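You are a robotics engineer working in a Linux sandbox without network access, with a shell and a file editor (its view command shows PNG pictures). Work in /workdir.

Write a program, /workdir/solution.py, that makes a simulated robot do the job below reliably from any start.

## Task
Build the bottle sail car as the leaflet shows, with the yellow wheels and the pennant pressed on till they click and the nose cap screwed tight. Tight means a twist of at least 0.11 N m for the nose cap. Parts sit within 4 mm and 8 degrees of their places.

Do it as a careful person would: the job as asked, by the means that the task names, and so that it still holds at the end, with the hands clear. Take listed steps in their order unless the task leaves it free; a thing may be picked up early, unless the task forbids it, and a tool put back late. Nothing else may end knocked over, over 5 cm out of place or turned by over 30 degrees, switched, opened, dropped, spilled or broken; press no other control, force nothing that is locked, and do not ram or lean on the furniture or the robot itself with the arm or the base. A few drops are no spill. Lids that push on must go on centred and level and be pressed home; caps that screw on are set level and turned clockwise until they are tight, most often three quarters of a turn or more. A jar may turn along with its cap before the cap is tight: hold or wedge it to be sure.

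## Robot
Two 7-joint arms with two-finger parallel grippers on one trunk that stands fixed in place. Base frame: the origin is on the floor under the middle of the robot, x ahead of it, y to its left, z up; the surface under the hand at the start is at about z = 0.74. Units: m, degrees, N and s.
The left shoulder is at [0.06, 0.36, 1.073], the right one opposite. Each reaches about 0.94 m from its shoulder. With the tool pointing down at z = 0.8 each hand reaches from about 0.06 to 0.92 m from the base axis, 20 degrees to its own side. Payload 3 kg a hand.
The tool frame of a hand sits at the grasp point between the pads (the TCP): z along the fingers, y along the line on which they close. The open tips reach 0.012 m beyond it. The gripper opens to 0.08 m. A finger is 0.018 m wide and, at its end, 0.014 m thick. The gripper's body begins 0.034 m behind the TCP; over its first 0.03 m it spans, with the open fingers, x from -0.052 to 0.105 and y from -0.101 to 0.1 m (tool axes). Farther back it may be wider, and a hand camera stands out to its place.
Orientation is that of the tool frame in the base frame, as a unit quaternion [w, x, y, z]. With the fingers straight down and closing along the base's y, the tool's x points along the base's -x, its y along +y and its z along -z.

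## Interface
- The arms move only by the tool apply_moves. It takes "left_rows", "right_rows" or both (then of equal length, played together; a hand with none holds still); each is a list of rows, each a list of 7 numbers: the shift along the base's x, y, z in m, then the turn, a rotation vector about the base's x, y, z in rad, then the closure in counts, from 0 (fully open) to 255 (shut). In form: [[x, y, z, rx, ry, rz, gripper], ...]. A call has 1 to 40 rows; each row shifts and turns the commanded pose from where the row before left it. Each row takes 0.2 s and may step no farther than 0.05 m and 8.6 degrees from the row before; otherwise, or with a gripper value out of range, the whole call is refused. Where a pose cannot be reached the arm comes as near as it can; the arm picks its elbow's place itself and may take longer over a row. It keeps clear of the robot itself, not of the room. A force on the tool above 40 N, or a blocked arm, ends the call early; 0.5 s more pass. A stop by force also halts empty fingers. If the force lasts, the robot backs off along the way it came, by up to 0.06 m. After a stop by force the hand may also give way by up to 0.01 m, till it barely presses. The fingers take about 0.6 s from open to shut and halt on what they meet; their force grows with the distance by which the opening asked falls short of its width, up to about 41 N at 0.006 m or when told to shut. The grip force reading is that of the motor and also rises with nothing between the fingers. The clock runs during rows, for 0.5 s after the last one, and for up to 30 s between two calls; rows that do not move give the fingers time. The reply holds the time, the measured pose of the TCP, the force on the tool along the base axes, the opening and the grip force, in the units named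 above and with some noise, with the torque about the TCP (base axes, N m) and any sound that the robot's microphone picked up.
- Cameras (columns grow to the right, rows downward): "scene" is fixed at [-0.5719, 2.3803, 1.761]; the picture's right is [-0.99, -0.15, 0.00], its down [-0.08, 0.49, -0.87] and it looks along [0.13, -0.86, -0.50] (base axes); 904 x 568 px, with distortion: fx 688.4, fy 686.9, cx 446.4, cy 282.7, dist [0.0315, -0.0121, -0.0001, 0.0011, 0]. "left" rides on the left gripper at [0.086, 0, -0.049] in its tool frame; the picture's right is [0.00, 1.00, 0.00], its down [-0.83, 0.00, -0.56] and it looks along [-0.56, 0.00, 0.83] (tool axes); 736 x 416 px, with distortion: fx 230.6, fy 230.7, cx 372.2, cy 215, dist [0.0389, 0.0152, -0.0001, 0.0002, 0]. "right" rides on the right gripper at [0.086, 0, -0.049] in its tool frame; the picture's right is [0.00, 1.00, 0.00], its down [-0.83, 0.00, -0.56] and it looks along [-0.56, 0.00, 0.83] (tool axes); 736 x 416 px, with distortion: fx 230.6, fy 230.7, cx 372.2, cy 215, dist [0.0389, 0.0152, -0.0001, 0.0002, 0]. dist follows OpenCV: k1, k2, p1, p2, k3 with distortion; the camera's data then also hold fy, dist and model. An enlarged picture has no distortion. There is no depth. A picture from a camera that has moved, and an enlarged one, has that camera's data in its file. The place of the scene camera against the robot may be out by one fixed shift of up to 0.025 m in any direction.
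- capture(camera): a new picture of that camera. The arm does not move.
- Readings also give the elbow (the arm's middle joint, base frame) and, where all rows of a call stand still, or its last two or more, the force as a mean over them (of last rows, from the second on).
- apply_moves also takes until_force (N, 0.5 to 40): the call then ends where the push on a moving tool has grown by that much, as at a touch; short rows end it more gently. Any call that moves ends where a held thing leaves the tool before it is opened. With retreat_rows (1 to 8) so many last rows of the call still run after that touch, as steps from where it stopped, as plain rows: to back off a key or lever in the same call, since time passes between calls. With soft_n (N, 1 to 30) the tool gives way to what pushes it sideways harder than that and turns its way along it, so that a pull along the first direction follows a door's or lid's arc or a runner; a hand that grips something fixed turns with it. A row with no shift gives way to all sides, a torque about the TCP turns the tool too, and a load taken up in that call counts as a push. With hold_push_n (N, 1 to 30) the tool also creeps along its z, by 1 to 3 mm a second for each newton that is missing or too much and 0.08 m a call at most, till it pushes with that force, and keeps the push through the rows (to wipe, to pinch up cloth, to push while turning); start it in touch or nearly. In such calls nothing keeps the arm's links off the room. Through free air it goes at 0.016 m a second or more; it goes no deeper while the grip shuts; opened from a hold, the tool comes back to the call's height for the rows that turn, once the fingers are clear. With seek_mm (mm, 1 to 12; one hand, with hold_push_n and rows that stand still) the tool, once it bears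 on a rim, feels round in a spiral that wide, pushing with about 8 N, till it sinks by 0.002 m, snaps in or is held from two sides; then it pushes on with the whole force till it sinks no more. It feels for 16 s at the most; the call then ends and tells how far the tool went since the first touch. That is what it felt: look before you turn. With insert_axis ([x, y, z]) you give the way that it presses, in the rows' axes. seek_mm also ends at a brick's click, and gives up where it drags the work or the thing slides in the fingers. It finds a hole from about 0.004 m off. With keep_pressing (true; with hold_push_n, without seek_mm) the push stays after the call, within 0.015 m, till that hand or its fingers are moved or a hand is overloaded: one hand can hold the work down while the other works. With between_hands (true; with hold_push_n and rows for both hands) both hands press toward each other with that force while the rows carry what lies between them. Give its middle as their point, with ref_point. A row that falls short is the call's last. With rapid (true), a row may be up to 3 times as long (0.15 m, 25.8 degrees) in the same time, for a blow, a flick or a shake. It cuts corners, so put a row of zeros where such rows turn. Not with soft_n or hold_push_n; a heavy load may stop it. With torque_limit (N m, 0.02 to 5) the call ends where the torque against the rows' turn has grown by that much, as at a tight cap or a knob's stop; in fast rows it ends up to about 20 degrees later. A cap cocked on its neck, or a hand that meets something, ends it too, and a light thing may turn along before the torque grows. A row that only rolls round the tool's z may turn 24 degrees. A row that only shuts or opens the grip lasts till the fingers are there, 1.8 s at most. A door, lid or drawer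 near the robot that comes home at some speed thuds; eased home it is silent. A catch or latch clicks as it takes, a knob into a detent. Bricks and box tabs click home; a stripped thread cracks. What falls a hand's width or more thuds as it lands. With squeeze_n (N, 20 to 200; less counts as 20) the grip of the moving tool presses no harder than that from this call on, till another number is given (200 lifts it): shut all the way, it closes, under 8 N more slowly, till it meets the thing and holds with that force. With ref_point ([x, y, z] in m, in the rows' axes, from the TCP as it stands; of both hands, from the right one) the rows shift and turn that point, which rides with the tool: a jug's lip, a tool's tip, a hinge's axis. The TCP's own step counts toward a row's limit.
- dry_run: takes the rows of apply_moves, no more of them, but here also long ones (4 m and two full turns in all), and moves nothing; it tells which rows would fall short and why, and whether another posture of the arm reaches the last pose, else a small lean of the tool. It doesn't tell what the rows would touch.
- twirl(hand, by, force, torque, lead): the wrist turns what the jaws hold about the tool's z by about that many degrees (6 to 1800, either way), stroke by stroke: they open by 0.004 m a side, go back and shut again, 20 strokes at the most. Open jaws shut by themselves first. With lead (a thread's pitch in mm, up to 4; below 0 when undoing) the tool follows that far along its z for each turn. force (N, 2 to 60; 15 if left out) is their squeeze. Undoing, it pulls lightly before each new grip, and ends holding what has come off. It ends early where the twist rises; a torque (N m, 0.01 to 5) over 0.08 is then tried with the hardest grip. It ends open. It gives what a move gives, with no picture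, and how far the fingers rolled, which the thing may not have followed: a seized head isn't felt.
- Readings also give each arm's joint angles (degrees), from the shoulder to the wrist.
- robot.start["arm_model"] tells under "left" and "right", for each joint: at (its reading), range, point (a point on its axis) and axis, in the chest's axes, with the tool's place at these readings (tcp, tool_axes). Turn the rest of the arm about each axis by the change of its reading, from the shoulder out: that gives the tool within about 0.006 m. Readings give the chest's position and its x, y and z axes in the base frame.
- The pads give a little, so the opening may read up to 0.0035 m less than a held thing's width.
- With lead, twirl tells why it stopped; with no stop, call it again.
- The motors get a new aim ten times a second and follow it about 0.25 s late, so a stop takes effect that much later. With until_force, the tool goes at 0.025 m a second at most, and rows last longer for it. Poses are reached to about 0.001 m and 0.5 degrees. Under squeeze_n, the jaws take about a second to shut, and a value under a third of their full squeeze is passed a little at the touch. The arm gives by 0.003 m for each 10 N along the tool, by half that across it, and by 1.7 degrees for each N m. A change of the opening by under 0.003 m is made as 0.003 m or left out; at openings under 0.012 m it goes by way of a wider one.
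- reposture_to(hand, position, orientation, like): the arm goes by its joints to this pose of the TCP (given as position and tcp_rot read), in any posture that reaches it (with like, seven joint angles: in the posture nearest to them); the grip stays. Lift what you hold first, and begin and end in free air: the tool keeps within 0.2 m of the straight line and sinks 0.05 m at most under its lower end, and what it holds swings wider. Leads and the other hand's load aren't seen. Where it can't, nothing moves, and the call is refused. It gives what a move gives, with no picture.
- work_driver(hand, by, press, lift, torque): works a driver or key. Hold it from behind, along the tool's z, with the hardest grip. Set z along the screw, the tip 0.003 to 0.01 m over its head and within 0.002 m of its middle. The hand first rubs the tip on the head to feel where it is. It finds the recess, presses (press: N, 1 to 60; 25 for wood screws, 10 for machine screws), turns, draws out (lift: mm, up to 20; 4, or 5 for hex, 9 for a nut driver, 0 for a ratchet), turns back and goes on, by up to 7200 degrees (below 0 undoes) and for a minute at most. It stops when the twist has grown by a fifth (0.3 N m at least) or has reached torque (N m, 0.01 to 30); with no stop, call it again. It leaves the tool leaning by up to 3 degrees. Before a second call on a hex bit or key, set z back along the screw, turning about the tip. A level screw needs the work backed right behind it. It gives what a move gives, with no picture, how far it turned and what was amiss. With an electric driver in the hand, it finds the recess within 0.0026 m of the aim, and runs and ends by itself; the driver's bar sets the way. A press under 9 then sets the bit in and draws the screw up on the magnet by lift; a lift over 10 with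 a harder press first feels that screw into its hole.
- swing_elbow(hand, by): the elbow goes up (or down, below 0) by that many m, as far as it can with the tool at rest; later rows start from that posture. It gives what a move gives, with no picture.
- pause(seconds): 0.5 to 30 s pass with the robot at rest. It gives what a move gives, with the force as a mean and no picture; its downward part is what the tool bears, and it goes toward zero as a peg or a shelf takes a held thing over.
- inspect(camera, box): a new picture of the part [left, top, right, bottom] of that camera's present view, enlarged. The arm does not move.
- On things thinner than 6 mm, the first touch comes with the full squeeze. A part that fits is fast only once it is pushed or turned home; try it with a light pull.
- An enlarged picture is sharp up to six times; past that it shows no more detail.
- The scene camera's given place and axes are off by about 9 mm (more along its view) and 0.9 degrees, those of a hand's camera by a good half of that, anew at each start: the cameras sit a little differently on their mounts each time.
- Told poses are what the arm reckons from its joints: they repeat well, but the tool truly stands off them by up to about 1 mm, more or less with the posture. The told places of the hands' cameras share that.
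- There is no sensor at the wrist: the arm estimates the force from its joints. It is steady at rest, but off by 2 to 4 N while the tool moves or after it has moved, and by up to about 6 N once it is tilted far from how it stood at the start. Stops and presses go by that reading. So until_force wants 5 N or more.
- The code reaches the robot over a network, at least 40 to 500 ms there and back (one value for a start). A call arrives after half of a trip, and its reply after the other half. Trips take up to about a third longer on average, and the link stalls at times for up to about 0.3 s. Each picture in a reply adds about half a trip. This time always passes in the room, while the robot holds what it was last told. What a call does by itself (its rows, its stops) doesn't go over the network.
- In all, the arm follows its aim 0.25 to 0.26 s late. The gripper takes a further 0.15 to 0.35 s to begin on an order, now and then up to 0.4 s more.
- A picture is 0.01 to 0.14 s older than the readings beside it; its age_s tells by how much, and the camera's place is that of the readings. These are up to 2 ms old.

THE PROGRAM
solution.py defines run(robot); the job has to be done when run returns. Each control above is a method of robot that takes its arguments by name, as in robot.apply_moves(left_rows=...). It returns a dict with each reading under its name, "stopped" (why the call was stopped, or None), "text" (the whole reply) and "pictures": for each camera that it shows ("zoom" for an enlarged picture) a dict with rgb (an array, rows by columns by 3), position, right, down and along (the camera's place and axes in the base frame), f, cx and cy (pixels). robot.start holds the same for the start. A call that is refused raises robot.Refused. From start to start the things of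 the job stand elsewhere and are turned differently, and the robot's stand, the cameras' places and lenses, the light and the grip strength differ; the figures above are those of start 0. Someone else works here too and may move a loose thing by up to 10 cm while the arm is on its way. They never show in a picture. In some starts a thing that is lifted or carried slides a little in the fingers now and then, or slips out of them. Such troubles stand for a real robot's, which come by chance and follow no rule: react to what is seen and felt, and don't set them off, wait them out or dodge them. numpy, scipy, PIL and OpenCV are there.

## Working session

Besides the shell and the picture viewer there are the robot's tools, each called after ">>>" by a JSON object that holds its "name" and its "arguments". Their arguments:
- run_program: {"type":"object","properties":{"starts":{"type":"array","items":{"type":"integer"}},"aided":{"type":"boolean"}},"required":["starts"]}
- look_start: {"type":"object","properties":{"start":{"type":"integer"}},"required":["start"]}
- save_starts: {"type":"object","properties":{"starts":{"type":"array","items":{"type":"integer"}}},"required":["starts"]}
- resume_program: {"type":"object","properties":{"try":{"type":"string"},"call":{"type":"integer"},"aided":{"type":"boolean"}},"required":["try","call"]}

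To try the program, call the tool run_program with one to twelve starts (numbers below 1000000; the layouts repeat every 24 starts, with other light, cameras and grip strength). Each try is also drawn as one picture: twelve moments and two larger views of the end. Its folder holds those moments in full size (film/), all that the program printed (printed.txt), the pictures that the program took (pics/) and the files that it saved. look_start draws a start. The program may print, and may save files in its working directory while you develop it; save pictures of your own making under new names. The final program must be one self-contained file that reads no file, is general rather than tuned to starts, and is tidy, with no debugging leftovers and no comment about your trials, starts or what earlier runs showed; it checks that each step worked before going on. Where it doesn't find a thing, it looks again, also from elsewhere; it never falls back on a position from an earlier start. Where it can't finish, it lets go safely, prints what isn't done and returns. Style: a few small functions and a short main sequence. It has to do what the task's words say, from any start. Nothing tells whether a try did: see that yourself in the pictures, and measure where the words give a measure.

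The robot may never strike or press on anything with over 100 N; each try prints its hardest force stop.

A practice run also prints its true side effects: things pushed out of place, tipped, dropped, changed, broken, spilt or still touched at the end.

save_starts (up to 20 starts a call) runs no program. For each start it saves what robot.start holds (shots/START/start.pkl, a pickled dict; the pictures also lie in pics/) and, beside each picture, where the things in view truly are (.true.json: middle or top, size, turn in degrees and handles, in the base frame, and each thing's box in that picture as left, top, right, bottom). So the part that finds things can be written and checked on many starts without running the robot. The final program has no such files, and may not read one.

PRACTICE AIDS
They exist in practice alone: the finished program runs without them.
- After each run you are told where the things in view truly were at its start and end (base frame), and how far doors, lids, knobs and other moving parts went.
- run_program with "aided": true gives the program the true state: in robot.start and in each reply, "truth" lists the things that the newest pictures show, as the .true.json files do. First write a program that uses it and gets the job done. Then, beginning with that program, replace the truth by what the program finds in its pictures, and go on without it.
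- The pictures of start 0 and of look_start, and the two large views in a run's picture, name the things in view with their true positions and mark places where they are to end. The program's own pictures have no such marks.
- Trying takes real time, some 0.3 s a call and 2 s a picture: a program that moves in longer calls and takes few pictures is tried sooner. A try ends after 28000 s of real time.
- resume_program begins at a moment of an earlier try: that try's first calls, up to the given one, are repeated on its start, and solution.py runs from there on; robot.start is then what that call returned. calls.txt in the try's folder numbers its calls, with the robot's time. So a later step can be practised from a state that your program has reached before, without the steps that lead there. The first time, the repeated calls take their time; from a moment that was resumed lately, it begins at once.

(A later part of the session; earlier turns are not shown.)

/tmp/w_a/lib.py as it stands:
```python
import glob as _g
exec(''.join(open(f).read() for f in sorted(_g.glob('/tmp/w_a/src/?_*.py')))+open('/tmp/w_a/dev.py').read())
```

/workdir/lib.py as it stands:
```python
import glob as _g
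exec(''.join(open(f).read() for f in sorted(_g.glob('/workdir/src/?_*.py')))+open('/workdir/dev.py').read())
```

```bash
cd /workdir; cat src/f_measuring.py src/g_finding.py
```

```text
# ---------------------------------------------------------------- measuring

FLAT, RESTING, LEANING = np.array([[10, 10, 0.03, 0.02, 0.02, 10], [8, 8, 1, 0.7, 0.7, 10], [8, 8, 5, 10, 10, 10]])
GRIPPED, SLID = np.array([[4, 1, 4, 2, 6, 2], [10, 1, 10, 6, 25, 6]])
PLAY = {AXLE: [0.25, 0.25, 3, 0.3, 0.3, 0], BOTTLE: [0.5, 0.5, 2, 0.5, 0.5, 0], MAST: [0.2, 0.2, 0.5, 1, 1, 0],
        SAIL: [0.5, 0.5, 1, 0.5, 0.5, 10], PENNANT: [0.3, 0.3, 1, 0.5, 0.5, 10]}


def family(thing):
    """A thing and the parts that it rides on."""
    return [thing] + (family(thing.carrier) if isinstance(thing.carrier, Thing) else [])


def doubt(thing):
    """A frame, and how far a thing may be off along and about its axes: as a rule, and at the worst."""
    if thing.carrier is None:
        return shift(*thing.middle), RESTING, LEANING
    if isinstance(thing.carrier, Hand):
        return thing.carrier.pose, GRIPPED, SLID
    play = np.array(PLAY.get(thing.kind, [0.3, 0.3, 1, 0.5, 0.5, 1]))
    return thing.pose, play, 4 * play


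def measure(hands, things, points=None):
    """Fits things to a new picture from each of the hands. The first one has to be found, and the rest together."""
    views = [hand.view(things[0].corners if points is None else points) for hand in hands]
    _, hits = fit({thing: doubt(thing)[:2] for thing in things}, views, hands[0].cell.things, (2, 5, 12), views[1:],
                  hands[-1].play, doubt(things[0])[2])
    own, rest = hits[0], np.concatenate([[]] + hits[1:])
    for thing, missing in zip(things, (own.sum() < 0.38 * max(len(own), 15), rest.sum() < 0.4 * len(rest) - 5)):
        if missing:
            thing.vague = True
            raise Trouble(f"the {thing.kind.name} is not where it was")


def calibrate(hand, distances, elevations):
    """Finds how the camera sits on the hand, from several views of the chassis."""
    cell, car, views = hand.cell, hand.cell.car, []
    for distance in distances:
        eyes = [place_of(view.camera) for view in views]
        if take_vantage(hand, car.middle, distance, avoid=eyes, elevations=elevations, targets=[car]):
            views.append(hand.view(car.corners, 10 + 2 * hand.play[2]))
            car.pose = settled(cell, car, swung(car.pose, Z, Z))
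            fit({car: (shift(*car.middle), FLAT)}, views, cell.things, (4, 12, 30), views, UNTRUED)
            if not shows(views[-1], car, cell.things, 0.45):
                raise Trouble("the chassis is not where it was")
    if len(views) < len(distances) - 1:
        raise Trouble(f"the {hand.side} camera finds no view of the chassis")
    hand.mount, hand.play = inv(views[0].told) @ views[0].camera, TRUED
    park(hand)


def misfit(thing, pose):
    """How far a thing is from a pose: distance and angle, leaving aside any spin that doesn't show."""
    return gap_between(thing.pose, spun_like(thing.kind, pose, thing.pose))


def spun_like(kind, pose, model):
    """A pose that is as good as the given one and turned as nearly as can be like the model."""
    if not kind.spins:
        return pose
    turned = swung(model, Z, pose[:3, 2])
    return shift(*place_of(pose) - place_of(turned)) @ turned


def tool_for(thing, pose, near):
    """The tool's pose, near a given one, that brings a held thing into a pose."""
    return spun_like(thing.kind, pose, near @ thing.offset) @ inv(thing.offset)


# ---------------------------------------------------------------- finding

def lattice(xs, ys, z):
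    return np.stack(np.broadcast_arrays(*np.meshgrid(xs, ys, indexing="ij"), z), axis=-1)


def balance(hand):
    """Sets a camera's gains so that the table's top has its own tint and a middling brightness."""
    view = hand.view()
    rgb = view.sample(view.rgb, lattice(range(600, 1000, 8), hand.eye[1] + np.arange(-300, 300, 8), TABLE))
    rgb = rgb[np.ptp(rgb, axis=-1) < 0.3 * rgb.max(axis=-1)]
    hand.gains = hand.gains * TABLE_TINT / np.median(rgb, axis=0)


def find_table(cell, views):
    """Finds the table's near edge and its ends by the strip of wood along that edge."""
    ys, best = np.arange(-1100, 1100, 10.0), 0
    for yaw in np.arange(-8, 8.1, 0.5):
        grid = moved(turn(z=yaw), lattice(np.arange(380, 720, 2.0), ys, TABLE - 6))
        rgb = np.array([view.sample(view.rgb, grid) for view in views])
        warmth = (rgb[..., 0] - rgb[..., 2]) / (rgb.sum(axis=-1) + 0.05)
        strip = (warmth - np.maximum(np.roll(warmth, 7, axis=1), np.roll(warmth, -7, axis=1))).max(axis=0)
        strip = np.max([np.roll(strip, k, axis=0) for k in range(-2, 3)], axis=0).clip(0, 0.05)
        row = strip.sum(axis=1).argmax()
        if strip[row].sum() > best:
            best, run = strip[row].sum(), np.cumsum(strip[row] - 0.012)
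            last = (run - np.minimum.accumulate(run)).argmax()
            first = run[:last + 1].argmin()
            cell.table = turn(z=yaw) @ shift(380 + 2 * row, (ys[first] + ys[last]) / 2)
            cell.table_half = (ys[last] - ys[first]) / 2


def find_leaflet(cell, views):
    """Finds the leaflet: a slanting sheet that is brighter than the table round its foot."""
    rim = [(0, y, 0) for y in range(-200, 201, 20)] + [(z / 2, y, z) for z in range(20, 120, 20) for y in (-212, 212)]
    inward = np.array([(5, 0, 10) if z == 0 else (0, -np.sign(y) * 10, 0) for _, y, z in rim])
    seen = [evidence(cell, view, "paper", 1) for view in views]
    places, best = lattice(range(650, 1250, 8), range(-400, 400, 8), TABLE).reshape(-1, 1, 3), (0, None)
    for yaw in range(-39, 40, 3):
        inner, outer = (places + moved(turn(z=yaw), rim + side * inward) for side in (0.7, -1.5))
        scores = sum((view.sample(image, inner).clip(0) * view.sample(-image, outer).clip(0)).mean(axis=1)
                     for view, image in zip(views, seen))
        if scores.max() > best[0]:
            best = scores.max(), shift(*places[scores.argmax(), 0]) @ turn(z=yaw)
    if best[0] > 0.04:
        cell.things.append(Thing(LEAFLET, best[1]))


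def evidence(cell, view, colour, shrink):
    """How pixels speak for (up to 0.5) or against a colour; 0 where hands or known things account for them."""
    known = [body for thing in cell.things for body in thing.bodies() if body[0].colour in (colour, "paper")]
    covered = cv2.dilate(view.paint(view.blockers + known, shrink), np.ones((3, 3)), iterations=1 + (shrink == 1))
    return (cv2.resize(view.mask(colour), covered.shape[::-1], interpolation=cv2.INTER_AREA) - 0.5) * (1 - covered)


def patches(cell, views, colour):
    """The places on the table where a colour shows, the largest first, each with the hand that saw it."""
    found = []
    for hand, view in zip(cell.hands, views):
        shown = (evidence(cell, view, colour, 1) > 0).astype(np.uint8)
        _, _, stats, middles = cv2.connectedComponentsWithStats(shown)
        for size, middle in zip(stats[1:, cv2.CC_STAT_AREA], middles[1:]):
            place = view.at_height(middle, TABLE + 40)
            if size > 3 and min(cell.inset(place)) > -20 and place[0] < 1100:
                found.append((size * view.scale(place) ** 0.5 * hand.sees(place), hand, place))
    return [each[1:] for each in sorted(found, key=lambda each: -each[0])]


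def guesses(cell, thing, up, view, place):
    """The two likeliest poses in which a thing, resting so, would account for the colour seen round a place."""
    kind, shrink, found = thing.kind, 4, []
    pad = int(min(0.4 * kind.radius + 8, 45) * view.scale(place) / shrink) + 1
    seen, pixel = np.pad(evidence(cell, view, kind.colour, shrink), pad), view.pixels(place)
    rest = settled(cell, thing, swung(np.eye(4), up, Z))
    height, margin = moved(rest, kind.spot)[2] - cell.floor(moved(rest, kind.middle)), 25 * (up is kind.stand)

    def stood(yaw, pixel):
        spot = view.at_height(pixel, cell.floor(view.at_height(pixel, TABLE + 4 + height), margin) + height)
        return shift(*spot) @ turn(z=yaw) @ shift(*-moved(rest, kind.spot)) @ rest

    for yaw in range(0, 1 if kind.spins and abs(up[2]) == 1 else 180 if kind is BOARD else 360, 15):
        thing.pose = stood(yaw, pixel)
        shape = view.paint([body for each in cell.group(thing) for body in each.bodies()], shrink, kind.colour)
        _, overlap, _, corner = cv2.minMaxLoc(cv2.matchTemplate(seen, shape, cv2.TM_CCORR))
        thing.pose = stood(yaw, pixel + shrink * (np.array(corner) - pad))
        if overlap > 1 and min(cell.inset(thing.middle)) > 20 and (up is not kind.stand or holder_of(cell, thing)):
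            found.append((overlap * Match(view, thing, 3, thing.bodies()).support() ** 2, thing.pose))
    return sorted(found, key=lambda each: -each[0])[:2]


def holder_of(cell, thing):
    """The holder, in a list, if the thing is posed as it would stand in one."""
    kind = thing.kind
    if kind.holder and cell.floor(thing.middle, 25) > TABLE and angle_between(thing.pose[2, :3], kind.stand) < 8:
        return [Thing(kind.holder, swung(thing.pose, kind.stand, Z))]
    return []


def ways_to_lie(kind, leaning):
    """The directions of a part that may point up, with their odds: on a level floor, or else leaning on something."""
    ups = kind.stops + kind.falls
    if not leaning:
        return [(up, 0.8 if rank else 1) for rank, up in enumerate([kind.stand] * bool(kind.holder) + ups)]
    tilted = np.array([unit(turn(*25 * axis)[:3, :3] @ up) for up in ups for axis in (X, -X, Y, -Y, Z, -Z)
                       if abs(unit(up) @ axis) < 0.9])
    if kind.spins:
        tilted = np.c_[-np.hypot(*tilted[:, :2].T), 0 * tilted[:, 1], tilted[:, 2]]
    return [(up, 0.75) for up in np.unique(tilted.round(1), axis=0)]


def recognise(cell, things, place, views, helper=None):
    """If one of the things shows at a place, gives it its pose and returns it. A helper hand may add its view."""
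    fitted, loose, play = [], [], np.max([hand.play for hand in cell.hands], axis=0)
    for leaning in (False, True):
        for thing in {thing.kind: thing for thing in things}.values():
            found = [(merit * odds ** 5, odds, pose) for up, odds in ways_to_lie(thing.kind, leaning)
                     for merit, pose in guesses(cell, thing, up, views[0], place)]
            for _, odds, thing.pose in sorted(found, key=lambda each: -each[0])[:6 if leaning else 4]:
                holder = holder_of(cell, thing)
                if helper and not fitted and helper.sees(thing.middle):
                    loose = [helper.view(thing.middle, 1.4 * thing.kind.radius + 35)]
                size = FLAT if thing.kind is BOARD else LEANING if leaning else RESTING
                support, hits = fit({thing: (shift(*thing.middle), size)}, views + loose, cell.things + holder, (3, 10),
                                    loose, play, LEANING if size is RESTING and not holder else None)
                fitted.append((support * odds, share_of(hits[0]), thing, thing.pose))
        if not fitted:
            return None
        _, share, thing, thing.pose = max(fitted, key=lambda each: each[0])
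        if share > 0.7 or thing.kind is BOARD or holder_of(cell, thing):
            break
    level = min(angle_between(up, thing.pose[2, :3]) for up in thing.kind.stops + thing.kind.falls) < 4
    thing.vague = not holder_of(cell, thing) and (share < 0.75 or not level and not thing.kind.spins or leaning)
    new = all(np.linalg.norm(other.middle - thing.middle) > 30 for other in cell.all(thing.kind))
    return thing if new and shows(views[0], thing, cell.things + holder_of(cell, thing)) else None


def find(cell, colour, views):
    """Looks for the lost things of one colour in both hands' pictures of the table, and takes note of them."""
    tried = []
    while (things := [thing for thing in cell.lost if thing.kind.colour == colour]) and len(tried) < 7:
        untried = [(hand, place) for hand, place in patches(cell, views, colour)
                   if all(seer is not hand or np.linalg.norm(place - spot) > 15 for seer, spot in tried)]
        if not untried:
            break
        tried.append(untried[0])
        hand, place = untried[0]
        close = hand.view(place, 1.4 * max(thing.kind.radius for thing in things) + 15)
        if thing := recognise(cell, things, place, [close], hand.other):
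            cell.note(thing)
            cell.things += holder_of(cell, thing)


def study(cell, thing):
    """Finds anew how a loose thing lies, from close by and from two sides."""
    place, reach, views = moved(thing.pose, thing.kind.spot), 1.2 * thing.kind.radius + 20, []
    for hand in sorted(cell.free_hands, key=lambda hand: np.linalg.norm(hand.eye - place)):
        while len(views) < 2 and take_vantage(hand, place, 150 + reach, elevations=(45, 65), targets=[thing],
                                              avoid=[place_of(view.camera) for view in views]):
            views.append(hand.view(place, reach))
    cell.lose(thing)
    if not (views and recognise(cell, [thing], place, views)):
        raise Trouble(f"the {thing.kind.name} can't be made out")
    cell.note(thing)
    thing.vague = False


def still_there(cell, thing):
    """Checks on a thing from afar, and follows it if it has shifted a little."""
    before = thing.pose
    for hand in sorted(cell.hands, key=lambda hand: np.linalg.norm(hand.eye - thing.middle)):
        if hand.sees(thing.middle):
            view = hand.view(thing.corners)
            fit({thing: doubt(thing)[:2]}, [view], cell.things, (3, 8), (), hand.play)
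            found = shows(view, thing, cell.things)
            if not found or max(misfit(thing, before)) < 4:
                thing.pose = before
            if found:
                return True
    return False


def survey(cell, kit=KIT):
    """Checks on the loose things and looks for lost ones, from one lookout after another."""
    for lookout in LOOKOUTS:
        for hand in cell.hands:
            park(hand, lookout)
        for thing in [thing for thing in cell.things if thing.kind in kit[2:] and thing.carrier is None]:
            if lookout is LOOKOUTS[0] and not still_there(cell, thing):
                cell.lose(thing)
        colours = [kind.colour for kind in kit if any(thing.kind is kind for thing in cell.lost)]
        views = [hand.view() for hand in cell.hands if colours]
        for colour in dict.fromkeys(colours):
            find(cell, colour, views)
        if not any(thing.kind in kit for thing in cell.lost):
            return
    raise Trouble("out of sight: " + ", ".join(thing.kind.name for thing in cell.lost if thing.kind in kit))


def look_round(cell):
    """Finds the table and the leaflet afresh, and forgets where everything else was."""
    for hand in cell.hands:
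        park(hand, LOOKOUTS[1])
        balance(hand)
    for thing in [thing for thing in cell.things if thing.kind in KIT]:
        cell.lose(thing)
    cell.things, views = [], [hand.view() for hand in cell.hands]
    find_table(cell, views)
    find_leaflet(cell, views)


def get_bearings(cell):
    """Calibrates the cameras, at first from high up and then, with everything found, from close by."""
    for kit, distances, elevations in ((KIT[:3], (400, 380, 360, 340), (55, 70)),
                                       (KIT, (320, 300, 280, 170, 150), (30, 45, 65))):
        look_round(cell)
        survey(cell, kit)
        for hand in cell.hands:
            calibrate(hand, distances, elevations)
```

```bash
cd /workdir; cat src/h_handling.py src/i_assembly.py src/j_main.py e16.py
```

```text
# ---------------------------------------------------------------- handling

def grasp(plan, thing):
    """Shuts the jaws on a thing. Tells False if a close look shows that the plan has to be made anew."""
    hand, expected = plan.hand, thing.pose
    if hand.other.closure < 255:
        park(hand.other)
    hand.set_jaws(min(80, plan.width + plan.opening))
    travel(hand, plan.start @ shift(z=-45))
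    measure([hand], family(thing))
    if max(misfit(thing, expected) / (4, 4)) > 1:
        return False
    tool = spun_like(thing.kind, thing.pose, expected) @ inv(expected) @ plan.start
    thin = thing.carrier is None and np.ptp(thing.corners[:, 2]) < 6  # then the fingertips have to touch the floor
    hand.go(tool @ shift(z=-20))
    hand.go(shift(z=-3 * thin) @ tool, 4, until_force=8)
    if gap_between(hand.pose, tool)[0] < 3.5:
        hand.set_jaws(0, squeeze_n=20 if thing.kind is BOTTLE else 200)
    if hand.closure < 255 or abs(hand.width + 1 - plan.width) > 4:
        hand.shunned.append(tool)
        thing.vague = True
        raise Trouble(f"the jaws did not get round the {thing.kind.name}")
    return True


def take(plan, thing):
    """Takes a thing up, or from the other hand. Tells False if the plan has to be made anew."""
    hand, carrier = plan.hand, thing.carrier
    if carrier is hand:
        return True
    if not grasp(plan, thing):
        return False
    thing.ride(hand)
    if carrier is hand.other:
        let_go(carrier)
        park(carrier)
    elif hand.go(shift(z=120 if carrier and thing.kind is SAIL else 40) @ hand.pose, 8):
        raise Trouble(f"the {thing.kind.name} did not come up")
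    expected = thing.pose
    measure([hand], [thing])
    return max(misfit(thing, expected) / (5, 6)) < 1


def let_go(hand, opening=12):
    """Opens the jaws and draws the hand back."""
    if hand.held:
        hand.held.ride(None)
    hand.way_back = None
    hand.set_jaws(min(80, hand.width + opening))
    hand.go(hand.pose @ shift(z=-45), 10)


def put(plan, thing):
    """Sets a held thing down."""
    hand = plan.hand
    travel(hand, shift(z=30) @ tool_for(thing, plan.goal, plan.end))
    measure([hand], [thing])
    tool = tool_for(thing, plan.goal, hand.pose)
    tips = moved(tool, hand_skin(round(hand.width + 12)))
    tool[2, 3] += max(0, 3 - (tips[:, 2] - hand.cell.floor(tips)).min())
    hand.follow(line(hand.pose, shift(z=5) @ tool, 5) + line(shift(z=5) @ tool, shift(z=-0.5) @ tool, 2), until_force=7)
    let_go(hand)
    measure([hand], [thing])


def lower(hand):
    """Lowers the held thing, however it lies in the hand, till it touches the table, and lets go of it."""
    cell, thing = hand.cell, hand.held
    spots = [] if thing is cell.car else stops_for(cell, thing, thing.kind.stops, near=thing.middle[:2])[:6]
    for _, spot in spots:
        above = shift(*(moved(spot, thing.kind.middle) - thing.middle)[:2]) @ hand.pose
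        if path := route(hand, above):
            hand.follow(path)
            break
    hand.go(shift(z=TABLE - moved(hand.pose, hand_skin(80))[:, 2].min()) @ hand.pose, 4, until_force=6)
    let_go(hand)
    cell.lose(thing)


def nudge(cell, thing):
    """Pushes a thing that can't be gripped where it lies towards more room."""
    plan = plan_nudge(cell, thing)
    if not plan.hand:
        thing.vague = True
        raise NoRoom(f"the {thing.kind.name} can't be reached")
    hand = plan.hand
    park(hand.other)
    hand.set_jaws(0)
    travel(hand, shift(z=45) @ plan.start)
    hand.shunned.append(plan.start)
    if not hand.go(plan.start, 4, until_force=7):
        hand.go(plan.end, 4, until_force=7)
    hand.go(shift(*10 * unit(place_of(plan.start) - place_of(plan.end)) + 50 * Z) @ hand.pose, 10)
    hand.set_jaws(80)
    cell.lose(thing)
    survey(cell)


def starts_for(cell, thing):
    """The reaches from which a thing can be taken where it is, with less room round the fingers if need be."""
    for opening in (OPENING, NARROW):
        reaches = [Reach(hand, thing, thing.pose, opening, way=45 * Z * (thing.carrier is not hand.other),
                         beside=hand.other if hand.other.held else None) for hand in cell.free_hands]
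        if thing.carrier in cell.hands:
            return [Holding(thing.carrier)] + reaches
        if feasible(reaches):
            return reaches
    return []


def next_move(cell, thing, starts, ends):
    """The next move that brings a thing nearer to one of the ends: its name and its plan."""
    if (plan := plan_grip(starts, ends)).hand:
        return "straight", plan
    if not feasible(ends):
        raise NoRoom(f"there is no room to place the {thing.kind.name}")
    starts = starts[:1] if thing.carrier in cell.hands else starts
    if (plan := plan_regrip(cell, thing, starts, ends)).hand:
        return "set down", plan
    if all(hand.held in (None, thing) for hand in cell.hands) and (plan := plan_meeting(cell, thing, starts, ends)).hand:
        return "hold up", plan
    return "set down", plan_rest(cell, thing, starts)


def prepare(cell, thing, wanted):
    """Moves a thing on till one grip brings it straight to one of the wanted reaches. Returns the plan for that."""
    for _ in range(9):
        if thing.vague and thing.carrier is None:
            study(cell, thing)
        starts, ends = starts_for(cell, thing), [end for end in wanted() if end.hand.held in (None, thing)]
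        name, plan = next_move(cell, thing, starts, ends) if starts else (None, Plan(np.inf))
        if name == "straight":
            return plan
        if not plan.hand:
            if thing.carrier or len(cell.free_hands) < 2:
                break
            nudge(cell, thing)
        elif take(plan, thing):
            if name == "hold up":
                travel(plan.hand, tool_for(thing, plan.goal, plan.end))
                measure([plan.hand], [thing])
            else:
                put(plan, thing)
    if thing.carrier in cell.hands:
        lower(thing.carrier)
    raise Trouble(f"no grip on the {thing.kind.name} serves")


def fetch(cell, thing, wanted):
    """Gets a thing into a hand with a grip that suits one of the wanted reaches."""
    for _ in range(5):
        plan = prepare(cell, thing, wanted)
        if take(plan, thing):
            return plan
    raise Trouble(f"the {thing.kind.name} keeps shifting")


def move(cell, thing, poses):
    """Sets a thing down in the handiest of some poses."""
    put(fetch(cell, thing, lambda: [Reach(hand, thing, pose) for hand in cell.hands for pose in poses]), thing)


def make_room(cell, names, yaw):
    """Chooses where the car is to stand for some steps and clears that place. Returns the car's pose there."""
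    pose, area, in_way = plan_work_place(cell, [SEATS[name] for name in names], yaw)
    for thing in in_way:
        near = (thing.middle[:2] + (MIDDLE[0], np.copysign(450, thing.middle[1] - pose[1, 3]))) / 2
        up = max(thing.kind.stops, key=lambda up: unit(up) @ thing.pose[2, :3])
        move(cell, thing, [spot for _, spot in stops_for(cell, thing, [up], near=near, keep_out=area)[:8]])
    return pose


def station(cell, names, yaw):
    """Has the car stand where there is room for some steps."""
    pose = make_room(cell, names, yaw)
    if max(gap_between(swung(cell.car.pose, Z, Z), pose) / (25, 4)) > 1 or cell.car.pose[2, 2] < 0.9:
        move(cell, cell.car, [settled(cell, cell.car, pose)])


def hold(hand, thing, like):
    """Takes hold of a part of the car, with a tool pose like one that is given in the chassis' frame."""
    for _ in range(3):
        reach = Reach(hand, thing, thing.pose, like=hand.cell.car.pose @ like, way=0 * Z)
        plan = plan_grip([reach], [reach])
        if plan.hand and grasp(plan, thing):
            return
    raise NoRoom(f"the {thing.kind.name} can't be held")


# ---------------------------------------------------------------- assembling

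def way_out(cell, seat):
    return Z if seat.kind is BOTTLE else cell.seat_pose(seat)[:3, 2]


def mouth_of(cell, seat):
    """Where a part first meets its seat."""
    return place_of(cell.seat_pose(seat)) + (seat.stroke + seat.kind.corners[:, 2].min()) * way_out(cell, seat)


def loose_parts(cell, kind):
    """The loose parts of a kind, the handiest first."""
    parts = [thing for thing in cell.all(kind) if thing not in cell.built.values()]
    if not parts:
        raise Trouble(f"no {kind.name} is in sight")
    return sorted(parts, key=lambda part: (part.carrier is None, np.linalg.norm(part.middle - cell.car.middle)))


def seat_reaches(cell, part, seat, car_pose, spins=(0,)):
    """The ways in which the hands can bring a part to its seat when the car stands in a given pose."""
    motion = car_pose @ inv(cell.car.pose)
    pose, way = motion @ cell.seat_pose(seat), motion[:3, :3] @ way_out(cell, seat) * (seat.stroke + 15)
    like = car_pose @ seat.tool if seat.side else None
    return [Reach(hand, part, pose @ turn(z=spin), 10, like, way, car_pose, cost=2 * bool(spin))
            for hand in cell.hands if seat.side in (None, hand.side) for spin in spins]


def fetch_for(cell, seat, car_pose, spins=(0,)):
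    part = loose_parts(cell, seat.kind)[0]
    return part, fetch(cell, part, lambda: seat_reaches(cell, part, seat, car_pose, spins))


def tool_at(plan, part, seat, out):
    """The tool's pose that has the part so far out of its seat."""
    cell = plan.hand.cell
    return shift(*out * way_out(cell, seat)) @ tool_for(part, cell.seat_pose(seat), plan.end)


def sight(hand, part, seat):
    """Measures a part and what it goes onto, with both cameras."""
    cell = hand.cell
    points = np.vstack([part.corners, mouth_of(cell, seat) + 35 * np.r_[np.eye(3), -np.eye(3)]])
    measure([hand, hand.other], [part] + family(cell.built[seat.base]), points)


def line_up(plan, part, seat):
    """Brings a held part to just before its seat."""
    hand, cell = plan.hand, plan.hand.cell
    travel(hand, tool_at(plan, part, seat, seat.stroke + 15))
    if seat.hold is None:
        take_vantage(hand.other, mouth_of(cell, seat), 280, avoid=[hand.eye], elevations=(20, 35),
                     targets=[part, cell.built[seat.base]])
    hand.way_back = hand.pose
    sight(hand, part, seat)
    hand.go(tool_at(plan, part, seat, seat.stroke + 4), 4, 2)
    sight(hand, part, seat)


def standing(cell, part, seat):
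    """How far a part is out of its seat, and how far its tip is off the seat's line."""
    home, way = cell.seat_pose(seat), way_out(cell, seat)
    tip = (0, 0, part.kind.corners[:, 2].min())
    away = moved(part.pose, tip) - moved(home, tip)
    return away @ way, np.linalg.norm(np.cross(away, way))


def slide_in(plan, part, seat, short=0.0):
    """Slides a lined-up part in, up to short of home. If it meets the rim, it is tried again a little aside."""
    hand, cell = plan.hand, plan.hand.cell
    across = swung(np.eye(4), Z, way_out(cell, seat))[:3, :2]
    for aside in ((0, 0), (0, 0), (1, 0), (-1, 0), (0, 1), (0, -1)):
        before, inside = (shift(*across @ aside) @ tool_at(plan, part, seat, seat.stroke + out) for out in (2.5, -5))
        hand.follow([before] + line(before, inside, 1), until_force=6)
        sight(hand, part, seat)
        out, off = standing(cell, part, seat)
        if out < seat.stroke - 3 and off < 2:
            hand.go(tool_at(plan, part, seat, short - 0.5), 4, until_force=7)
            sight(hand, part, seat)
            return
        hand.go(tool_at(plan, part, seat, seat.stroke + 4), 4, 2)
        sight(hand, part, seat)
    raise Trouble(f"the {part.kind.name} does not go in")


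def leave(hand, part, name):
    """Lets go of a part in its seat."""
    cell, seat = hand.cell, SEATS[name]
    part.ride(cell.built[seat.base])
    part.offset, cell.built[name] = seat.pose, part
    let_go(hand, 10)


def push(plan, part, seat, limit):
    """Pushes a lined-up part on, bit by bit, till it clicks or the force is at the limit. Tells the arms' give."""
    hand, cell = plan.hand, plan.hand.cell
    way, idle, clicks = way_out(cell, seat), hand.force, cell.clicks
    start, pushed = standing(cell, part, seat)[0], 0
    while cell.clicks == clicks and (hand.force - idle) @ way < limit and pushed < start + 3 + 1.3 * limit:
        step = 3 if limit > 20 and (hand.force - idle) @ way < 10 else 1.5
        pushed += step
        hand.follow([shift(*-step * way) @ hand.pose] * 3)
        log("push", pushed, "out %.1f off %.1f" % standing(cell, part, seat), "F %.1f" % ((hand.force - idle) @ way), hand.force - idle, hand.other.force)
    return pushed - start + standing(cell, part, seat)[0]


def press_on(plan, part, name):
    """Presses a lined-up part on till it clicks, and lets go of it."""
    hand, cell, seat = plan.hand, plan.hand.cell, SEATS[name]
    clicks, give = cell.clicks, push(plan, part, seat, 33)
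    hand.follow([shift(*give * way_out(cell, seat)) @ hand.pose] * 3)
    state(hand, "eased")
    if cell.clicks == clicks:
        raise Trouble(f"the {name} did not click")
    leave(hand, part, name)


def fit_axles(cell, name):
    """The right hand holds the chassis just above the table while the left one slides the axles in."""
    car, place = cell.car, make_room(cell, AXLES + WHEELS, 180)
    raised, names = shift(z=15) @ place, AXLES[AXLES.index(name):]
    for axle, name in zip(loose_parts(cell, AXLE), names):
        prepare(cell, axle, lambda: seat_reaches(cell, axle, SEATS[name], raised))
    carry = fetch(cell, car, lambda: [Reach(cell.right, car, raised, like=raised @ BY_POSTS)])
    travel(cell.right, raised @ inv(car.offset))
    for name in names:
        axle, plan = fetch_for(cell, SEATS[name], car.pose)
        line_up(plan, axle, SEATS[name])
        slide_in(plan, axle, SEATS[name])
        leave(cell.left, axle, name)
    park(cell.left)
    put(carry._replace(goal=settled(cell, car, place)), car)


def levelled(car):
    """The car's pose when it is tipped up level about its red wheels and clear of the table."""
    pose = swung(car.pose, Z, Z, moved(car.pose, (0, -30.5, -21)))
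    return shift(z=TABLE + 23 - pose[2, 3]) @ pose


def fit_wheel(cell, name):
    """The left hand holds an axle level by its red wheel while the right one presses a yellow wheel on."""
    car, seat, holder = cell.car, SEATS[name], cell.left
    station(cell, WHEELS, 180)
    wheel, plan = fetch_for(cell, seat, levelled(car))
    travel(plan.hand, shift(*35 * plan.goal[:3, 2] + 20 * Z) @ plan.end)
    hold(holder, cell.built[seat.base], seat.hold)
    car.ride(holder)
    holder.go(levelled(car) @ inv(car.offset), 3, 2)
    measure([holder], family(cell.built[seat.base]))
    line_up(plan, wheel, seat)
    plan.hand.follow([tool_at(plan, wheel, seat, seat.stroke + 2)] * 3)
    press_on(plan, wheel, name)
    park(plan.hand)
    holder.go(shift(z=-2) @ holder.pose)
    let_go(holder)


def screw_tight(hand, seat):
    """Turns the cap clockwise, stroke by stroke, till the hand that holds the bottle feels it tight."""
    cell, holder = hand.cell, hand.other
    axis, start, idle = cell.seat_pose(seat), hand.pose, holder.torque
    for stroke in range(30):
        for angle in np.linspace(0, STROKE, 11)[1:]:
            stop = hand.follow([axis @ turn(z=-4) @ inv(axis) @ hand.pose] * 3, torque_limit=0.2)
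            twist = (idle - holder.torque) @ axis[:3, 2]
            log("screw", stroke, angle, "twist %.3f own %.3f" % (twist, hand.torque @ axis[:3, 2]), "F", hand.force @ axis[:3, 2], holder.force @ axis[:3, 2], moved(inv(axis), place_of(hand.pose)), stop or "")
            if twist > 0.18:
                return
        peek(cell, axis)
        hand.set_jaws(40)
        hand.go(start, 20, 7)
        hand.set_jaws(0)
        hand.follow([shift(*-0.8 * axis[:3, 2]) @ hand.pose] * 2)
    raise Trouble("the cap does not come tight")


def fit_cap(cell, name):
    """The right hand holds the bottle while the left one screws the cap on."""
    seat = SEATS[name]
    station(cell, [name], -90)
    cap, plan = fetch_for(cell, seat, cell.car.pose)
    travel(plan.hand, tool_at(plan, cap, seat, 60))
    hold(cell.right, cell.built["bottle"], seat.hold)
    axis = cell.seat_pose(seat)
    plan = plan._replace(end=axis @ turn(z=STROKE / 2) @ inv(axis) @ plan.end)
    line_up(plan, cap, seat)
    plan.hand.follow([tool_at(plan, cap, seat, seat.stroke + 2)] * 3)
    push(plan, cap, seat, 4)
    sight(plan.hand, cap, seat)
    log("cap stands", standing(cell, cap, seat))
    screw_tight(plan.hand, seat)
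    leave(plan.hand, cap, name)
    peek(cell, cell.seat_pose(seat))
    let_go(cell.right)


def fit_from_above(cell, name):
    """Lowers a part into its seat while the other hand's camera watches.

    A part for the mast that can't be brought pointing aft is set on it pointing elsewhere, and taken anew from there.
    """
    seat, short = SEATS[name], 3 * (name == "pennant")
    if name == "bottle" or shyness(stand_of(cell.car), cell.shunned):
        station(cell, ["cap"], -90)
    part, plan = fetch_for(cell, seat, cell.car.pose, range(0, 360, 30) if seat.base == "mast" else (0,))
    if gap_between(plan.goal, cell.seat_pose(seat))[1] > 15 and not part.kind.spins:
        loosely = seat._replace(pose=inv(cell.built["mast"].pose) @ plan.goal)
        line_up(plan, part, loosely)
        slide_in(plan, part, loosely, short)
        part.ride(cell.built["mast"])
        let_go(plan.hand, 10)
        part, plan = fetch_for(cell, seat, cell.car.pose)
    line_up(plan, part, seat)
    slide_in(plan, part, seat, short)
    log("stands", standing(cell, part, seat), misfit(part, cell.seat_pose(seat)))
    if short:
        press_on(plan, part, name)
    else:
        leave(plan.hand, part, name)


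# ---------------------------------------------------------------- the job

def back_off(hand):
    """Backs a hand out of whatever was under way. It keeps a part only if that can't be set down properly."""
    cell, thing = hand.cell, hand.held
    if thing and hand.width < 1.5:
        cell.lose(thing)
    if hand.held and hand.way_back is not None:
        hand.go(hand.way_back, 3, 2)
        hand.way_back = None
    try:
        if hand.held and thing is not cell.car:
            measure([hand], [thing])
            if not (plan := plan_rest(cell, thing, [Holding(hand)], thing.middle[:2])).hand:
                return
            put(plan, thing)
    except Trouble as trouble:
        print(trouble)
    if hand.held:
        lower(hand)
    elif hand.closure:
        let_go(hand)
    hand.set_jaws(80)


def recover(cell):
    for hand in sorted(cell.hands, key=lambda hand: hand.closure < 255 or hand.held in (None, cell.car)):
        back_off(hand)


def fill(cell, name):
    """Fills a seat, unless that is done."""
    if name not in cell.built:
        save(cell, name.replace(" ", "_"))
        survey(cell)
        {AXLE: fit_axles, WHEEL: fit_wheel, CAP: fit_cap}.get(SEATS[name].kind, fit_from_above)(cell, name)


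def persist(cell, step, *arguments):
    """Does a step, and after trouble backs off and does it again. Tells whether it worked in the end."""
    for attempt in range(10):
        try:
            if attempt:
                recover(cell)
            step(cell, *arguments)
            return True
        except Trouble as trouble:
            print(f"{trouble}; backing off")
            log("TROUBLE", trouble)
            if isinstance(trouble, NoRoom) or attempt % 4 == 3:
                cell.shunned.append(stand_of(cell.car))
    return False


def stand_clear(cell):
    """Leaves the hands empty, open and away from the car."""
    for hand in cell.hands:
        if hand.held:
            lower(hand)
    for hand in cell.hands:
        park(hand)


def run(robot):
    cell = Cell(robot)
    resume(cell)
    if cell.ready or persist(cell, get_bearings):
        for name in SEATS:
            if not persist(cell, fill, name):
                break
    persist(cell, stand_clear)
    missing = [name for name in SEATS if name not in cell.built]
    print("Not done: " + ", ".join(missing) if missing else "The sail car is built.")

# dev: fewer attempts, and go on with the later parts after a failed one
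def run(robot):
    cell = Cell(robot); resume(cell)
    def few(step,*a):
        n=0
        for attempt in range(9):
            try:
                if attempt: recover(cell)
                step(cell,*a); return True
            except Trouble as trouble:
                print(f"{trouble}; backing off"); log("TROUBLE", trouble); n+='slipped' not in str(trouble)
                if isinstance(trouble, NoRoom): cell.shunned.append(stand_of(cell.car))
                if n>=3: break
        try: recover(cell)
        except Trouble as e: log("TROUBLE in recover", e)
    if cell.ready or few(get_bearings):
        for name in list(SEATS):
            if SEATS[name].base in cell.built and not few(fill,name):
                log("SKIP",name)
                if name in AXLES+WHEELS: break
    few(stand_clear)
    if 'mast' in cell.built:
        for h in cell.hands: take_vantage(h,cell.car.middle+50*Z,330,elevations=(30,45),targets=cell.group(cell.car),avoid=[h.other.eye])
        pts=np.vstack([t.corners for t in cell.group(cell.car)]); vs=[h.view(pts) for h in cell.hands]
        fit({t:doubt(t)[:2] for t in cell.group(cell.car)},vs,cell.things,(2,5),vs[1:],TRUED)
        for n,t in cell.built.items():
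            if n in SEATS: log('FINAL',n,misfit(t,cell.seat_pose(SEATS[n])))
        few(stand_clear)
    print("Not done:",[name for name in SEATS if name not in cell.built])
```

```bash
cd /workdir; cat dev.py | head -80; cat lg.sh; cat replay.py; ls runs/026_start125 | head -30; grep -n "TROUBLE\|SKIP\|FINAL" runs/026_start12*/log.txt | cut -c1-170
```

```text
# ======== dev only
import pickle, base64, time, os
np.set_printoptions(precision=1, suppress=True, linewidth=200)
_N=[0]; _CELL=[None]; _LOG=[None]
def log(*a):
    if _LOG[0] is None: _LOG[0]=open('log.txt' if 'Fake' not in globals() else '/tmp/log.txt','w')
    print('%6.1f'%(_CELL[0].reply['t'] if _CELL[0] else 0),*a,file=_LOG[0],flush=True)
def six(T): return step_between(np.eye(4),T)
def draw(view,things,scene):
    im=(np.clip(view.rgb,0,1)**0.85*255).astype(np.uint8).copy()
    bodies=[b for t in {*scene,*things} for b in t.bodies()]
    for t in things:
        m=Match(view,t,1.0,bodies)
        for p,o,s in zip(view.pixels(moved(t.pose,m.points)),m.offsets,m.strengths):
            ok=abs(o)<max(1.2,0.6*m.scale)
            cv2.circle(im,tuple((p*16).round().astype(int)),16,(0,255,0) if ok and s>0.2 else (255,255,0) if ok else (255,0,0),-1,cv2.LINE_AA,4)
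    return im[::-1,::-1]
_fit=fit
def fit(doubts,views,scene,reach,*a,**k):
    before=[t.pose for t in doubts]; t0=time.process_time()
    if _CELL[0] is not None and not getattr(fit,'quiet',False) and 'Fake' not in globals():
        T=list({*scene,*doubts}); ix=lambda c: T.index(c) if c in T else None
        loose=a[0] if a else ()
        pickle.dump(dict(things=[(t.kind.name,t.pose,ix(t.carrier)) for t in T],doubts=[(ix(t),d) for t,d in doubts.items()],reach=reach,play=tuple(a[1]),wider=a[2] if len(a)>2 else None,
            views=[dict(told=v.told,camera=v.camera,f=v.f,centre=v.centre,loose=v in loose,gains=getattr(v,'gains',np.ones(3)),blockers=[(s.corners,p) for s,p in v.blockers]) for v in views]),open(f'fit{_N[0]+1:03d}.pkl','wb'))
    r=_fit(doubts,views,scene,reach,*a,**k)
    if _CELL[0] is not None and not getattr(fit,'quiet',False):
        _N[0]+=1; dt=time.process_time()-t0
        log(f'  fit#{_N[0]} ({dt:.1f}s)',*[f'{t.kind.name} {s.sum()/max(len(s),1):.2f}/{len(s)} d={step_between(b,t.pose)}' for t,b,s in zip(doubts,before,r[1])])
        cv2.imwrite(f'fit{_N[0]:03d}.jpg',np.hstack([draw(v,list(doubts),scene) for v in views[-2:]])[...,::-1])
    return r
_V=[]
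def vdict(v): return dict(told=v.told,camera=v.mounted,f=v.f,centre=v.centre,gains=v.gains,blockers=[(s.corners,p) for s,p in v.blockers])
_vi=View.__init__
def _v(self,picture,mount=np.eye(4),gains=np.ones(3),blockers=()): _vi(self,picture,mount,gains,blockers); self.gains=gains; _V.append(self); del _V[:-4]
View.__init__=_v
_POST=open('postures.txt' if 'Fake' not in globals() and not os.path.exists('src') else '/dev/null','w')
_call=Cell.call; _init=Cell.__init__
def _i(self,robot): _init(self,robot); _CELL[0]=self; self.n=0
def _c(self,control,**a):
    try: _call(self,control,**a)
    except Trouble: log('SLIP/REFUSED',self.reply['text'][-200:].replace('\n',' | ')); raise
    r=self.reply
    if 'Fake' not in globals():
        for h in self.hands:
            if h.side+'_rows' in a: print(h.side,r['t'],*h.posture,*h.pose[:3].ravel().round(4),*h.force,*h.torque,*h.other.force,*h.other.torque,file=_POST,flush=True)
    extra={k:v for k,v in r.items() if k not in ('stops so far','text','pictures','t','stopped','truth') and not k.startswith(('left','right','chest'))}
    opts={k:v for k,v in a.items() if not k.endswith('_rows')}
    if 'click' in r.get('text','') or 'crack' in r.get('text','') or 'thud' in r.get('text',''): log('TEXT',r['text'][-300:].replace('\n',' | '))
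    if r['stopped'] or extra or opts:
        for h in self.hands:
            if h.side+'_rows' in a: log('    ',h.side[0],len(a[h.side+'_rows']),opts,place_of(h.pose),'w%.1f'%h.width,'F',h.force,'M',r[h.side+'_torque'],r['stopped'] or '',extra or '')
_ask=Cell.ask
def _a(self,control,**a):
    r=_ask(self,control,**a)
    if control=='dry_run' and 'short' in r['text']: log('   DRY',len(list(a.values())[0]),r['text'][:170])
    return r
Cell.ask=_a; Cell.__init__=_i; Cell.call=_c
KINDS={k.name:k for k in list(globals().values()) if isinstance(k,Kind)}; KINDS.update({k.holder.name:k.holder for k in KINDS.values() if k.holder})
def show(a):
    if isinstance(a,Thing): return a.kind.name
    if isinstance(a,Hand): return a.side
    if isinstance(a,Plan): return 'plan(inf)' if a.hand is None else f'plan({a.hand.side} c={a.cost:.2f} w={a.width} at {place_of(a.start).round()} z{a.start[:3,2]} x{a.start[:3,0]} -> {place_of(a.end).round()} z{a.end[:3,2]} x{a.end[:3,0]})'
    if isinstance(a,np.ndarray) and a.shape==(4,4): return f'pose{place_of(a).round()} h{heading(a[:3,0]):.0f}'
    if isinstance(a,(str,int,float,bool)): return str(a)
    if isinstance(a,(list,tuple)) and not isinstance(a,Seat): return '['+' '.join(map(show,a))+']'
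    return ''
def traced(name):
    f=globals()[name]
    def g(*a,**k):
        log(name,*[show(x) for x in a]); t=time.process_time()
        try: r=f(*a,**k)
        except Trouble as e: log(name,'TROUBLE',e); raise
        if name.startswith(('plan_')): log('  ->',show(r),'(%.1fs)'%(time.process_time()-t))
        return r
    globals()[name]=g
for _n in 'nudge study plan_meeting plan_rest plan_nudge lower back_off station make_room line_up slide_in press_on empty_hands set_down grasp put let_go fetch hold plan_regrip plan_work_place insert press screw_on calibrate survey recover look_round'.split():
    if _n in globals(): traced(_n)
# lg.sh rundir t0 t1
awk -v t=$2 -v u=${3:-99999} '$1>t && $1<u' runs/$1/log.txt | grep -v -E "back_off|let_go|survey|make_room|station|plan_work|fetch|slide_in|until_force.: 8|squeeze_n| (grasp|line_up|hold|put) TROUBLE" | sed -E 's/plan\((left|right) c=[0-9.]+ w=([0-9.]+) at (\[[^]]*\]) (z\[[^]]*\]).*\) /plan(\1 w\2 \3 \4) /; s/ \([0-9.]+s\)//; s/ +/ /g; s/ M \[[^]]*\]//' | cut -c1-170
# replay.py: from replay import *; things,doubts,views,args=load_fit(run,n)
exec(open('/workdir/lib.py').read()); exec(open('/workdir/tw.py').read())
import json,glob,meas
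@functools.lru_cache(None)
def index(run): return [(f,json.load(open(f))) for f in sorted(glob.glob(f'/workdir/runs/{run}/pics/*zoom.json'))]
def picture(run,v):
    c=[f for f,d in index(run) if abs(d['f']-v['f'])<.2 and abs(d['cx']-v['centre'][0])<.2 and np.abs(1000*np.array(d['position'])-place_of(v['told'])).max()<.11]
    return meas.load(c[-1].replace('.json','.png'))
def kind_of(n): return KINDS[n] if n in KINDS else holder_kind(KINDS[n.replace(' holder','')])
def load_fit(run,n):
    d=pickle.load(open(f'/workdir/runs/{run}/fit{n:03d}.pkl','rb'))
    T=[Thing(kind_of(k),p) for k,p,c in d['things']]
    for t,(k,p,c) in zip(T,d['things']):
        if c is not None: t.ride(T[c])
    V=[]
    for v in d['views']:
        w=View(picture(run,v),inv(v['told'])@v['camera'],v['gains'],[(Solid(c),p) for c,p in v['blockers']]); V.append(w)
    loose=[w for w,v in zip(V,d['views']) if v['loose']]
    return T,{T[i]:x for i,x in d['doubts']},V,(d['reach'] if np.ndim(d['reach']) else (2,5,12),loose,np.array(d['play']) if d['play'] is not None and len(d['play'])==6 else TRUED)
def out(ims,cols=2,f='/tmp/m.png'):
    ims=list(ims)+[ims[0]*0]*(-len(ims)%cols)
    cv2.imwrite(f,np.vstack([np.hstack(ims[i:i+cols]) for i in range(0,len(ims),cols)])[...,::-1])
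calls.txt
film
film.png
fit001.jpg
fit002.jpg
fit003.jpg
fit005.jpg
fit005.pkl
fit006.jpg
fit006.pkl
fit007.jpg
fit007.pkl
fit008.jpg
fit008.pkl
fit009.jpg
fit009.pkl
fit010.jpg
fit010.pkl
fit011.jpg
fit011.pkl
fit012.jpg
fit012.pkl
fit013.jpg
fit015.jpg
fit016.jpg
fit017.jpg
fit018.jpg
fit019.jpg
fit023.jpg
fit024.jpg
runs/026_start125/log.txt:269: 885.3 fetch TROUBLE the bottle is not where it was
runs/026_start125/log.txt:270: 885.3 TROUBLE the bottle is not where it was
runs/026_start125/log.txt:292: 927.1 fetch TROUBLE the bottle is not where it was
runs/026_start125/log.txt:293: 927.1 TROUBLE the bottle is not where it was
runs/026_start125/log.txt:314: 962.7 fetch TROUBLE the bottle is not where it was
runs/026_start125/log.txt:315: 962.7 TROUBLE the bottle is not where it was
runs/026_start125/log.txt:323: 974.6 SKIP bottle
runs/026_start125/log.txt:421:1258.9 FINAL front axle [0.5 0.2]
runs/026_start125/log.txt:422:1258.9 FINAL rear axle [0.4 0.1]
runs/026_start125/log.txt:423:1258.9 FINAL rear wheel [0.1 0.3]
runs/026_start125/log.txt:424:1258.9 FINAL front wheel [0.3 0.3]
runs/026_start125/log.txt:425:1258.9 FINAL fin [0.3 0.4]
runs/026_start125/log.txt:426:1258.9 FINAL mast [1.  1.2]
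runs/026_start125/log.txt:427:1258.9 FINAL sail [0.5 0.7]
runs/026_start125/log.txt:428:1258.9 FINAL pennant [0.6 0.7]
runs/026_start126/log.txt:434:1157.2 FINAL front axle [1.  0.1]
runs/026_start126/log.txt:435:1157.2 FINAL rear axle [1.1 0.3]
runs/026_start126/log.txt:436:1157.2 FINAL rear wheel [0.2 0.5]
runs/026_start126/log.txt:437:1157.2 FINAL front wheel [0.3 0.1]
runs/026_start126/log.txt:438:1157.2 FINAL bottle [0.4 0.7]
runs/026_start126/log.txt:439:1157.2 FINAL cap [5.3 0.2]
runs/026_start126/log.txt:440:1157.2 FINAL fin [0.7 0.7]
runs/026_start126/log.txt:441:1157.2 FINAL mast [0.8 1.6]
runs/026_start126/log.txt:442:1157.2 FINAL sail [ 1.  18.7]
runs/026_start126/log.txt:443:1157.2 FINAL pennant [0.7 2.6]
runs/026_start128/log.txt:163: 658.9 TROUBLE the right hand did not arrive: stopped in row 24 (right hand): the arm was blocked (forearm on something outside); the comman
runs/026_start128/log.txt:322: 907.8 slide_in TROUBLE the bottle is not where it was
runs/026_start128/log.txt:323: 907.8 TROUBLE the bottle is not where it was
runs/026_start128/log.txt:701:1467.0 grasp TROUBLE the left hand did not arrive: there is no clear way
runs/026_start128/log.txt:702:1467.0 fetch TROUBLE the left hand did not arrive: there is no clear way
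runs/026_start128/log.txt:703:1467.0 TROUBLE the left hand did not arrive: there is no clear way
runs/026_start128/log.txt:717:1478.2 survey TROUBLE the left hand did not arrive: there is no clear way
runs/026_start128/log.txt:718:1478.2 TROUBLE the left hand did not arrive: there is no clear way
runs/026_start128/log.txt:726:1481.7 survey TROUBLE the left hand did not arrive: there is no clear way
runs/026_start128/log.txt:727:1481.7 TROUBLE the left hand did not arrive: there is no clear way
runs/026_start128/log.txt:733:1485.2 SKIP pennant
runs/026_start128/log.txt:734:1485.2 TROUBLE the left hand did not arrive: there is no clear way
runs/026_start128/log.txt:740:1488.8 TROUBLE the left hand did not arrive: there is no clear way
runs/026_start128/log.txt:746:1492.4 TROUBLE the left hand did not arrive: there is no clear way
runs/026_start128/log.txt:754:1505.6 FINAL front axle [1.2 0.5]
runs/026_start128/log.txt:755:1505.6 FINAL rear axle [1.2 0.3]
runs/026_start128/log.txt:756:1505.6 FINAL rear wheel [0.4 0.8]
runs/026_start128/log.txt:757:1505.6 FINAL front wheel [0.7 0.5]
runs/026_start128/log.txt:758:1505.6 FINAL bottle [0.8 0.6]
runs/026_start128/log.txt:759:1505.6 FINAL cap [4.6 0.6]
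runs/026_start128/log.txt:760:1505.6 FINAL fin [0.5 0.3]
runs/026_start128/log.txt:761:1505.6 FINAL mast [1.2 1.7]
runs/026_start128/log.txt:762:1505.6 FINAL sail [0.4 0.6]
runs/026_start128/log.txt:763:1505.6 TROUBLE the left hand did not arrive: there is no clear way
runs/026_start128/log.txt:769:1513.9 TROUBLE the left hand did not arrive: there is no clear way
runs/026_start128/log.txt:775:1517.4 TROUBLE the left hand did not arrive: there is no clear way
```

```bash
cd /workdir; ./lg.sh 026_start125 860 930; echo; ./lg.sh 026_start128 870 925
```

```text
bash: ./lg.sh: Permission denied
bash: ./lg.sh: Permission denied
```

```bash
cd /workdir; chmod +x lg.sh; ./lg.sh 026_start125 860 930; echo; ./lg.sh 026_start128 870 925
```

```text
 865.2 fit#101 chassis 0.98/111 d=[-0.4 -1.1 0.1 0.3 -0.1 0.1]
 868.2 l 9 {'until_force': 7} [619.7 75.9 788.4] w55.4 F [-1.6 -0.8 2.4] 
 870.8 fit#102 chassis 0.98/112 d=[ 0.3 4.1 -0.7 0.2 0.4 0. ]
 870.8 grasp plan(left w44 [637. 538. 789.] z[-0.5 0.8 -0.3]) bottle
 878.8 fit#103 bottle 0.68/65 d=[ 1.2 0.5 0.6 -0. 0.1 0.7]
 885.3 fit#104 bottle 0.36/280 d=[-0.3 1.3 -0.5 0.3 0.3 0.1]
 885.3 TROUBLE the bottle is not where it was
 885.3 recover 
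 885.3 fit#105 bottle 0.35/282 d=[ 0.6 -0.1 -0.3 0. -0.3 -0. ]
 885.3 lower left
 892.9 l 13 {'until_force': 6} [652.1 580.6 790.2] w41.4 F [-1.9 -0.7 5.4] stopped in row 12 (left hand): the force on the tool changed by as much as was asked; the comma
 900.3 SAVED bottle t=900.30
 908.1 recognise#106 orange [643. 581. 780.] -> ('bottle', [650.0, 584.0, 802.0], [0.0, 0.0, 1.0], 4, '') 2.2s
 908.1 -> [pose[621. 44. 761.] h-90 []]
 908.1 grasp plan(left w44 [652. 581. 788.] z[-0.5 0.8 -0.3]) bottle
 920.2 fit#107 bottle 0.60/67 d=[-0.1 -0.1 1.8 -0.2 0.2 2.4]
 927.1 fit#108 bottle 0.37/278 d=[-0.6 1.9 -0.2 0.6 0.1 -0. ]
 927.1 TROUBLE the bottle is not where it was
 927.1 recover 
 927.1 fit#109 bottle 0.37/278 d=[ 0.1 0.4 0.1 0.2 -0. 0. ]
 927.1 lower left

 871.8 l 2 {} [590.6 613.1 795.9] w61.7 F [-1.2 -2.4 1.2] {'hardest press of base, trunk or arm so far': '60 N'}
 877.0 l 5 {} [577.1 626.9 829.7] w41.3 F [-1.2 -1.8 -1. ] {'hardest press of base, trunk or arm so far': '60 N'}
 877.0 fit#87 bottle 0.39/265 d=[-0.3 0.8 -3.7 0.6 -0.3 -0. ]
 877.0 line_up plan(left w44 [578. 628. 790.] z[-0.7 0.6 -0.3]) bottle 
 885.3 l 29 {} [665.3 136.1 838.5] w40.6 F [ 0.8 -0.1 0. ] {'hardest press of base, trunk or arm so far': '60 N'}
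 891.4 r 24 {} [486. 85.3 898.2] w51.2 F [-0.8 0.9 0.7] {'hardest press of base, trunk or arm so far': '60 N'}
 891.4 fit#88 bottle 0.43/385 d=[-1. -1.1 7.2 -3.2 1.1 0.1] chassis 0.75/524 d=[ 0.4 -2.5 3.4 0.2 -0.3 -0. ]
 896.6 l 4 {} [666.3 135.3 825.4] w40.6 F [-0.4 0.6 0.4] {'hardest press of base, trunk or arm so far': '60 N'}
 896.6 fit#89 bottle 0.46/400 d=[-2.1 1.1 2.3 -0.5 1. -1.2] chassis 0.75/466 d=[ 0.6 1.3 0.5 -0.2 -0.1 0.1]
 902.5 l 9 {'until_force': 6} [668.4 135.4 816.5] w40.6 F [-0.3 0.8 0.5] {'hardest press of base, trunk or arm so far': '60 N'}
 902.5 fit#90 bottle 0.48/405 d=[-1.4 0.5 0.4 -0.3 0.3 -0.6] chassis 0.77/413 d=[ 0.3 0.4 0.1 -0.1 0. 0. ]
 907.8 l 6 {'until_force': 7} [670.2 136.1 795.9] w40.6 F [-0.5 1.4 3.7] {'hardest press of base, trunk or arm so far': '60 N'}
 907.8 fit#91 bottle 0.34/372 d=[-2.2 1.1 -4.1 1.4 -0.9 -1.3] chassis 0.98/96 d=[ 1.8 -0.3 -3.8 -0. 0.5 0.9]
 907.8 TROUBLE the bottle is not where it was
 907.8 recover 
 914.9 l 15 {} [665.2 136.3 836.2] w40.6 F [ 0.3 -1.2 -1.2] {'hardest press of base, trunk or arm so far': '60 N'}
 914.9 fit#92 bottle 0.31/298 d=[-0.9 0.4 -0.5 0.6 0. -0.7]
 914.9 lower left
 921.3 l 13 {} [787.1 64.2 836.1] w40.6 F [ 0.6 -0.7 0.6] {'hardest press of base, trunk or arm so far': '60 N'}
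```

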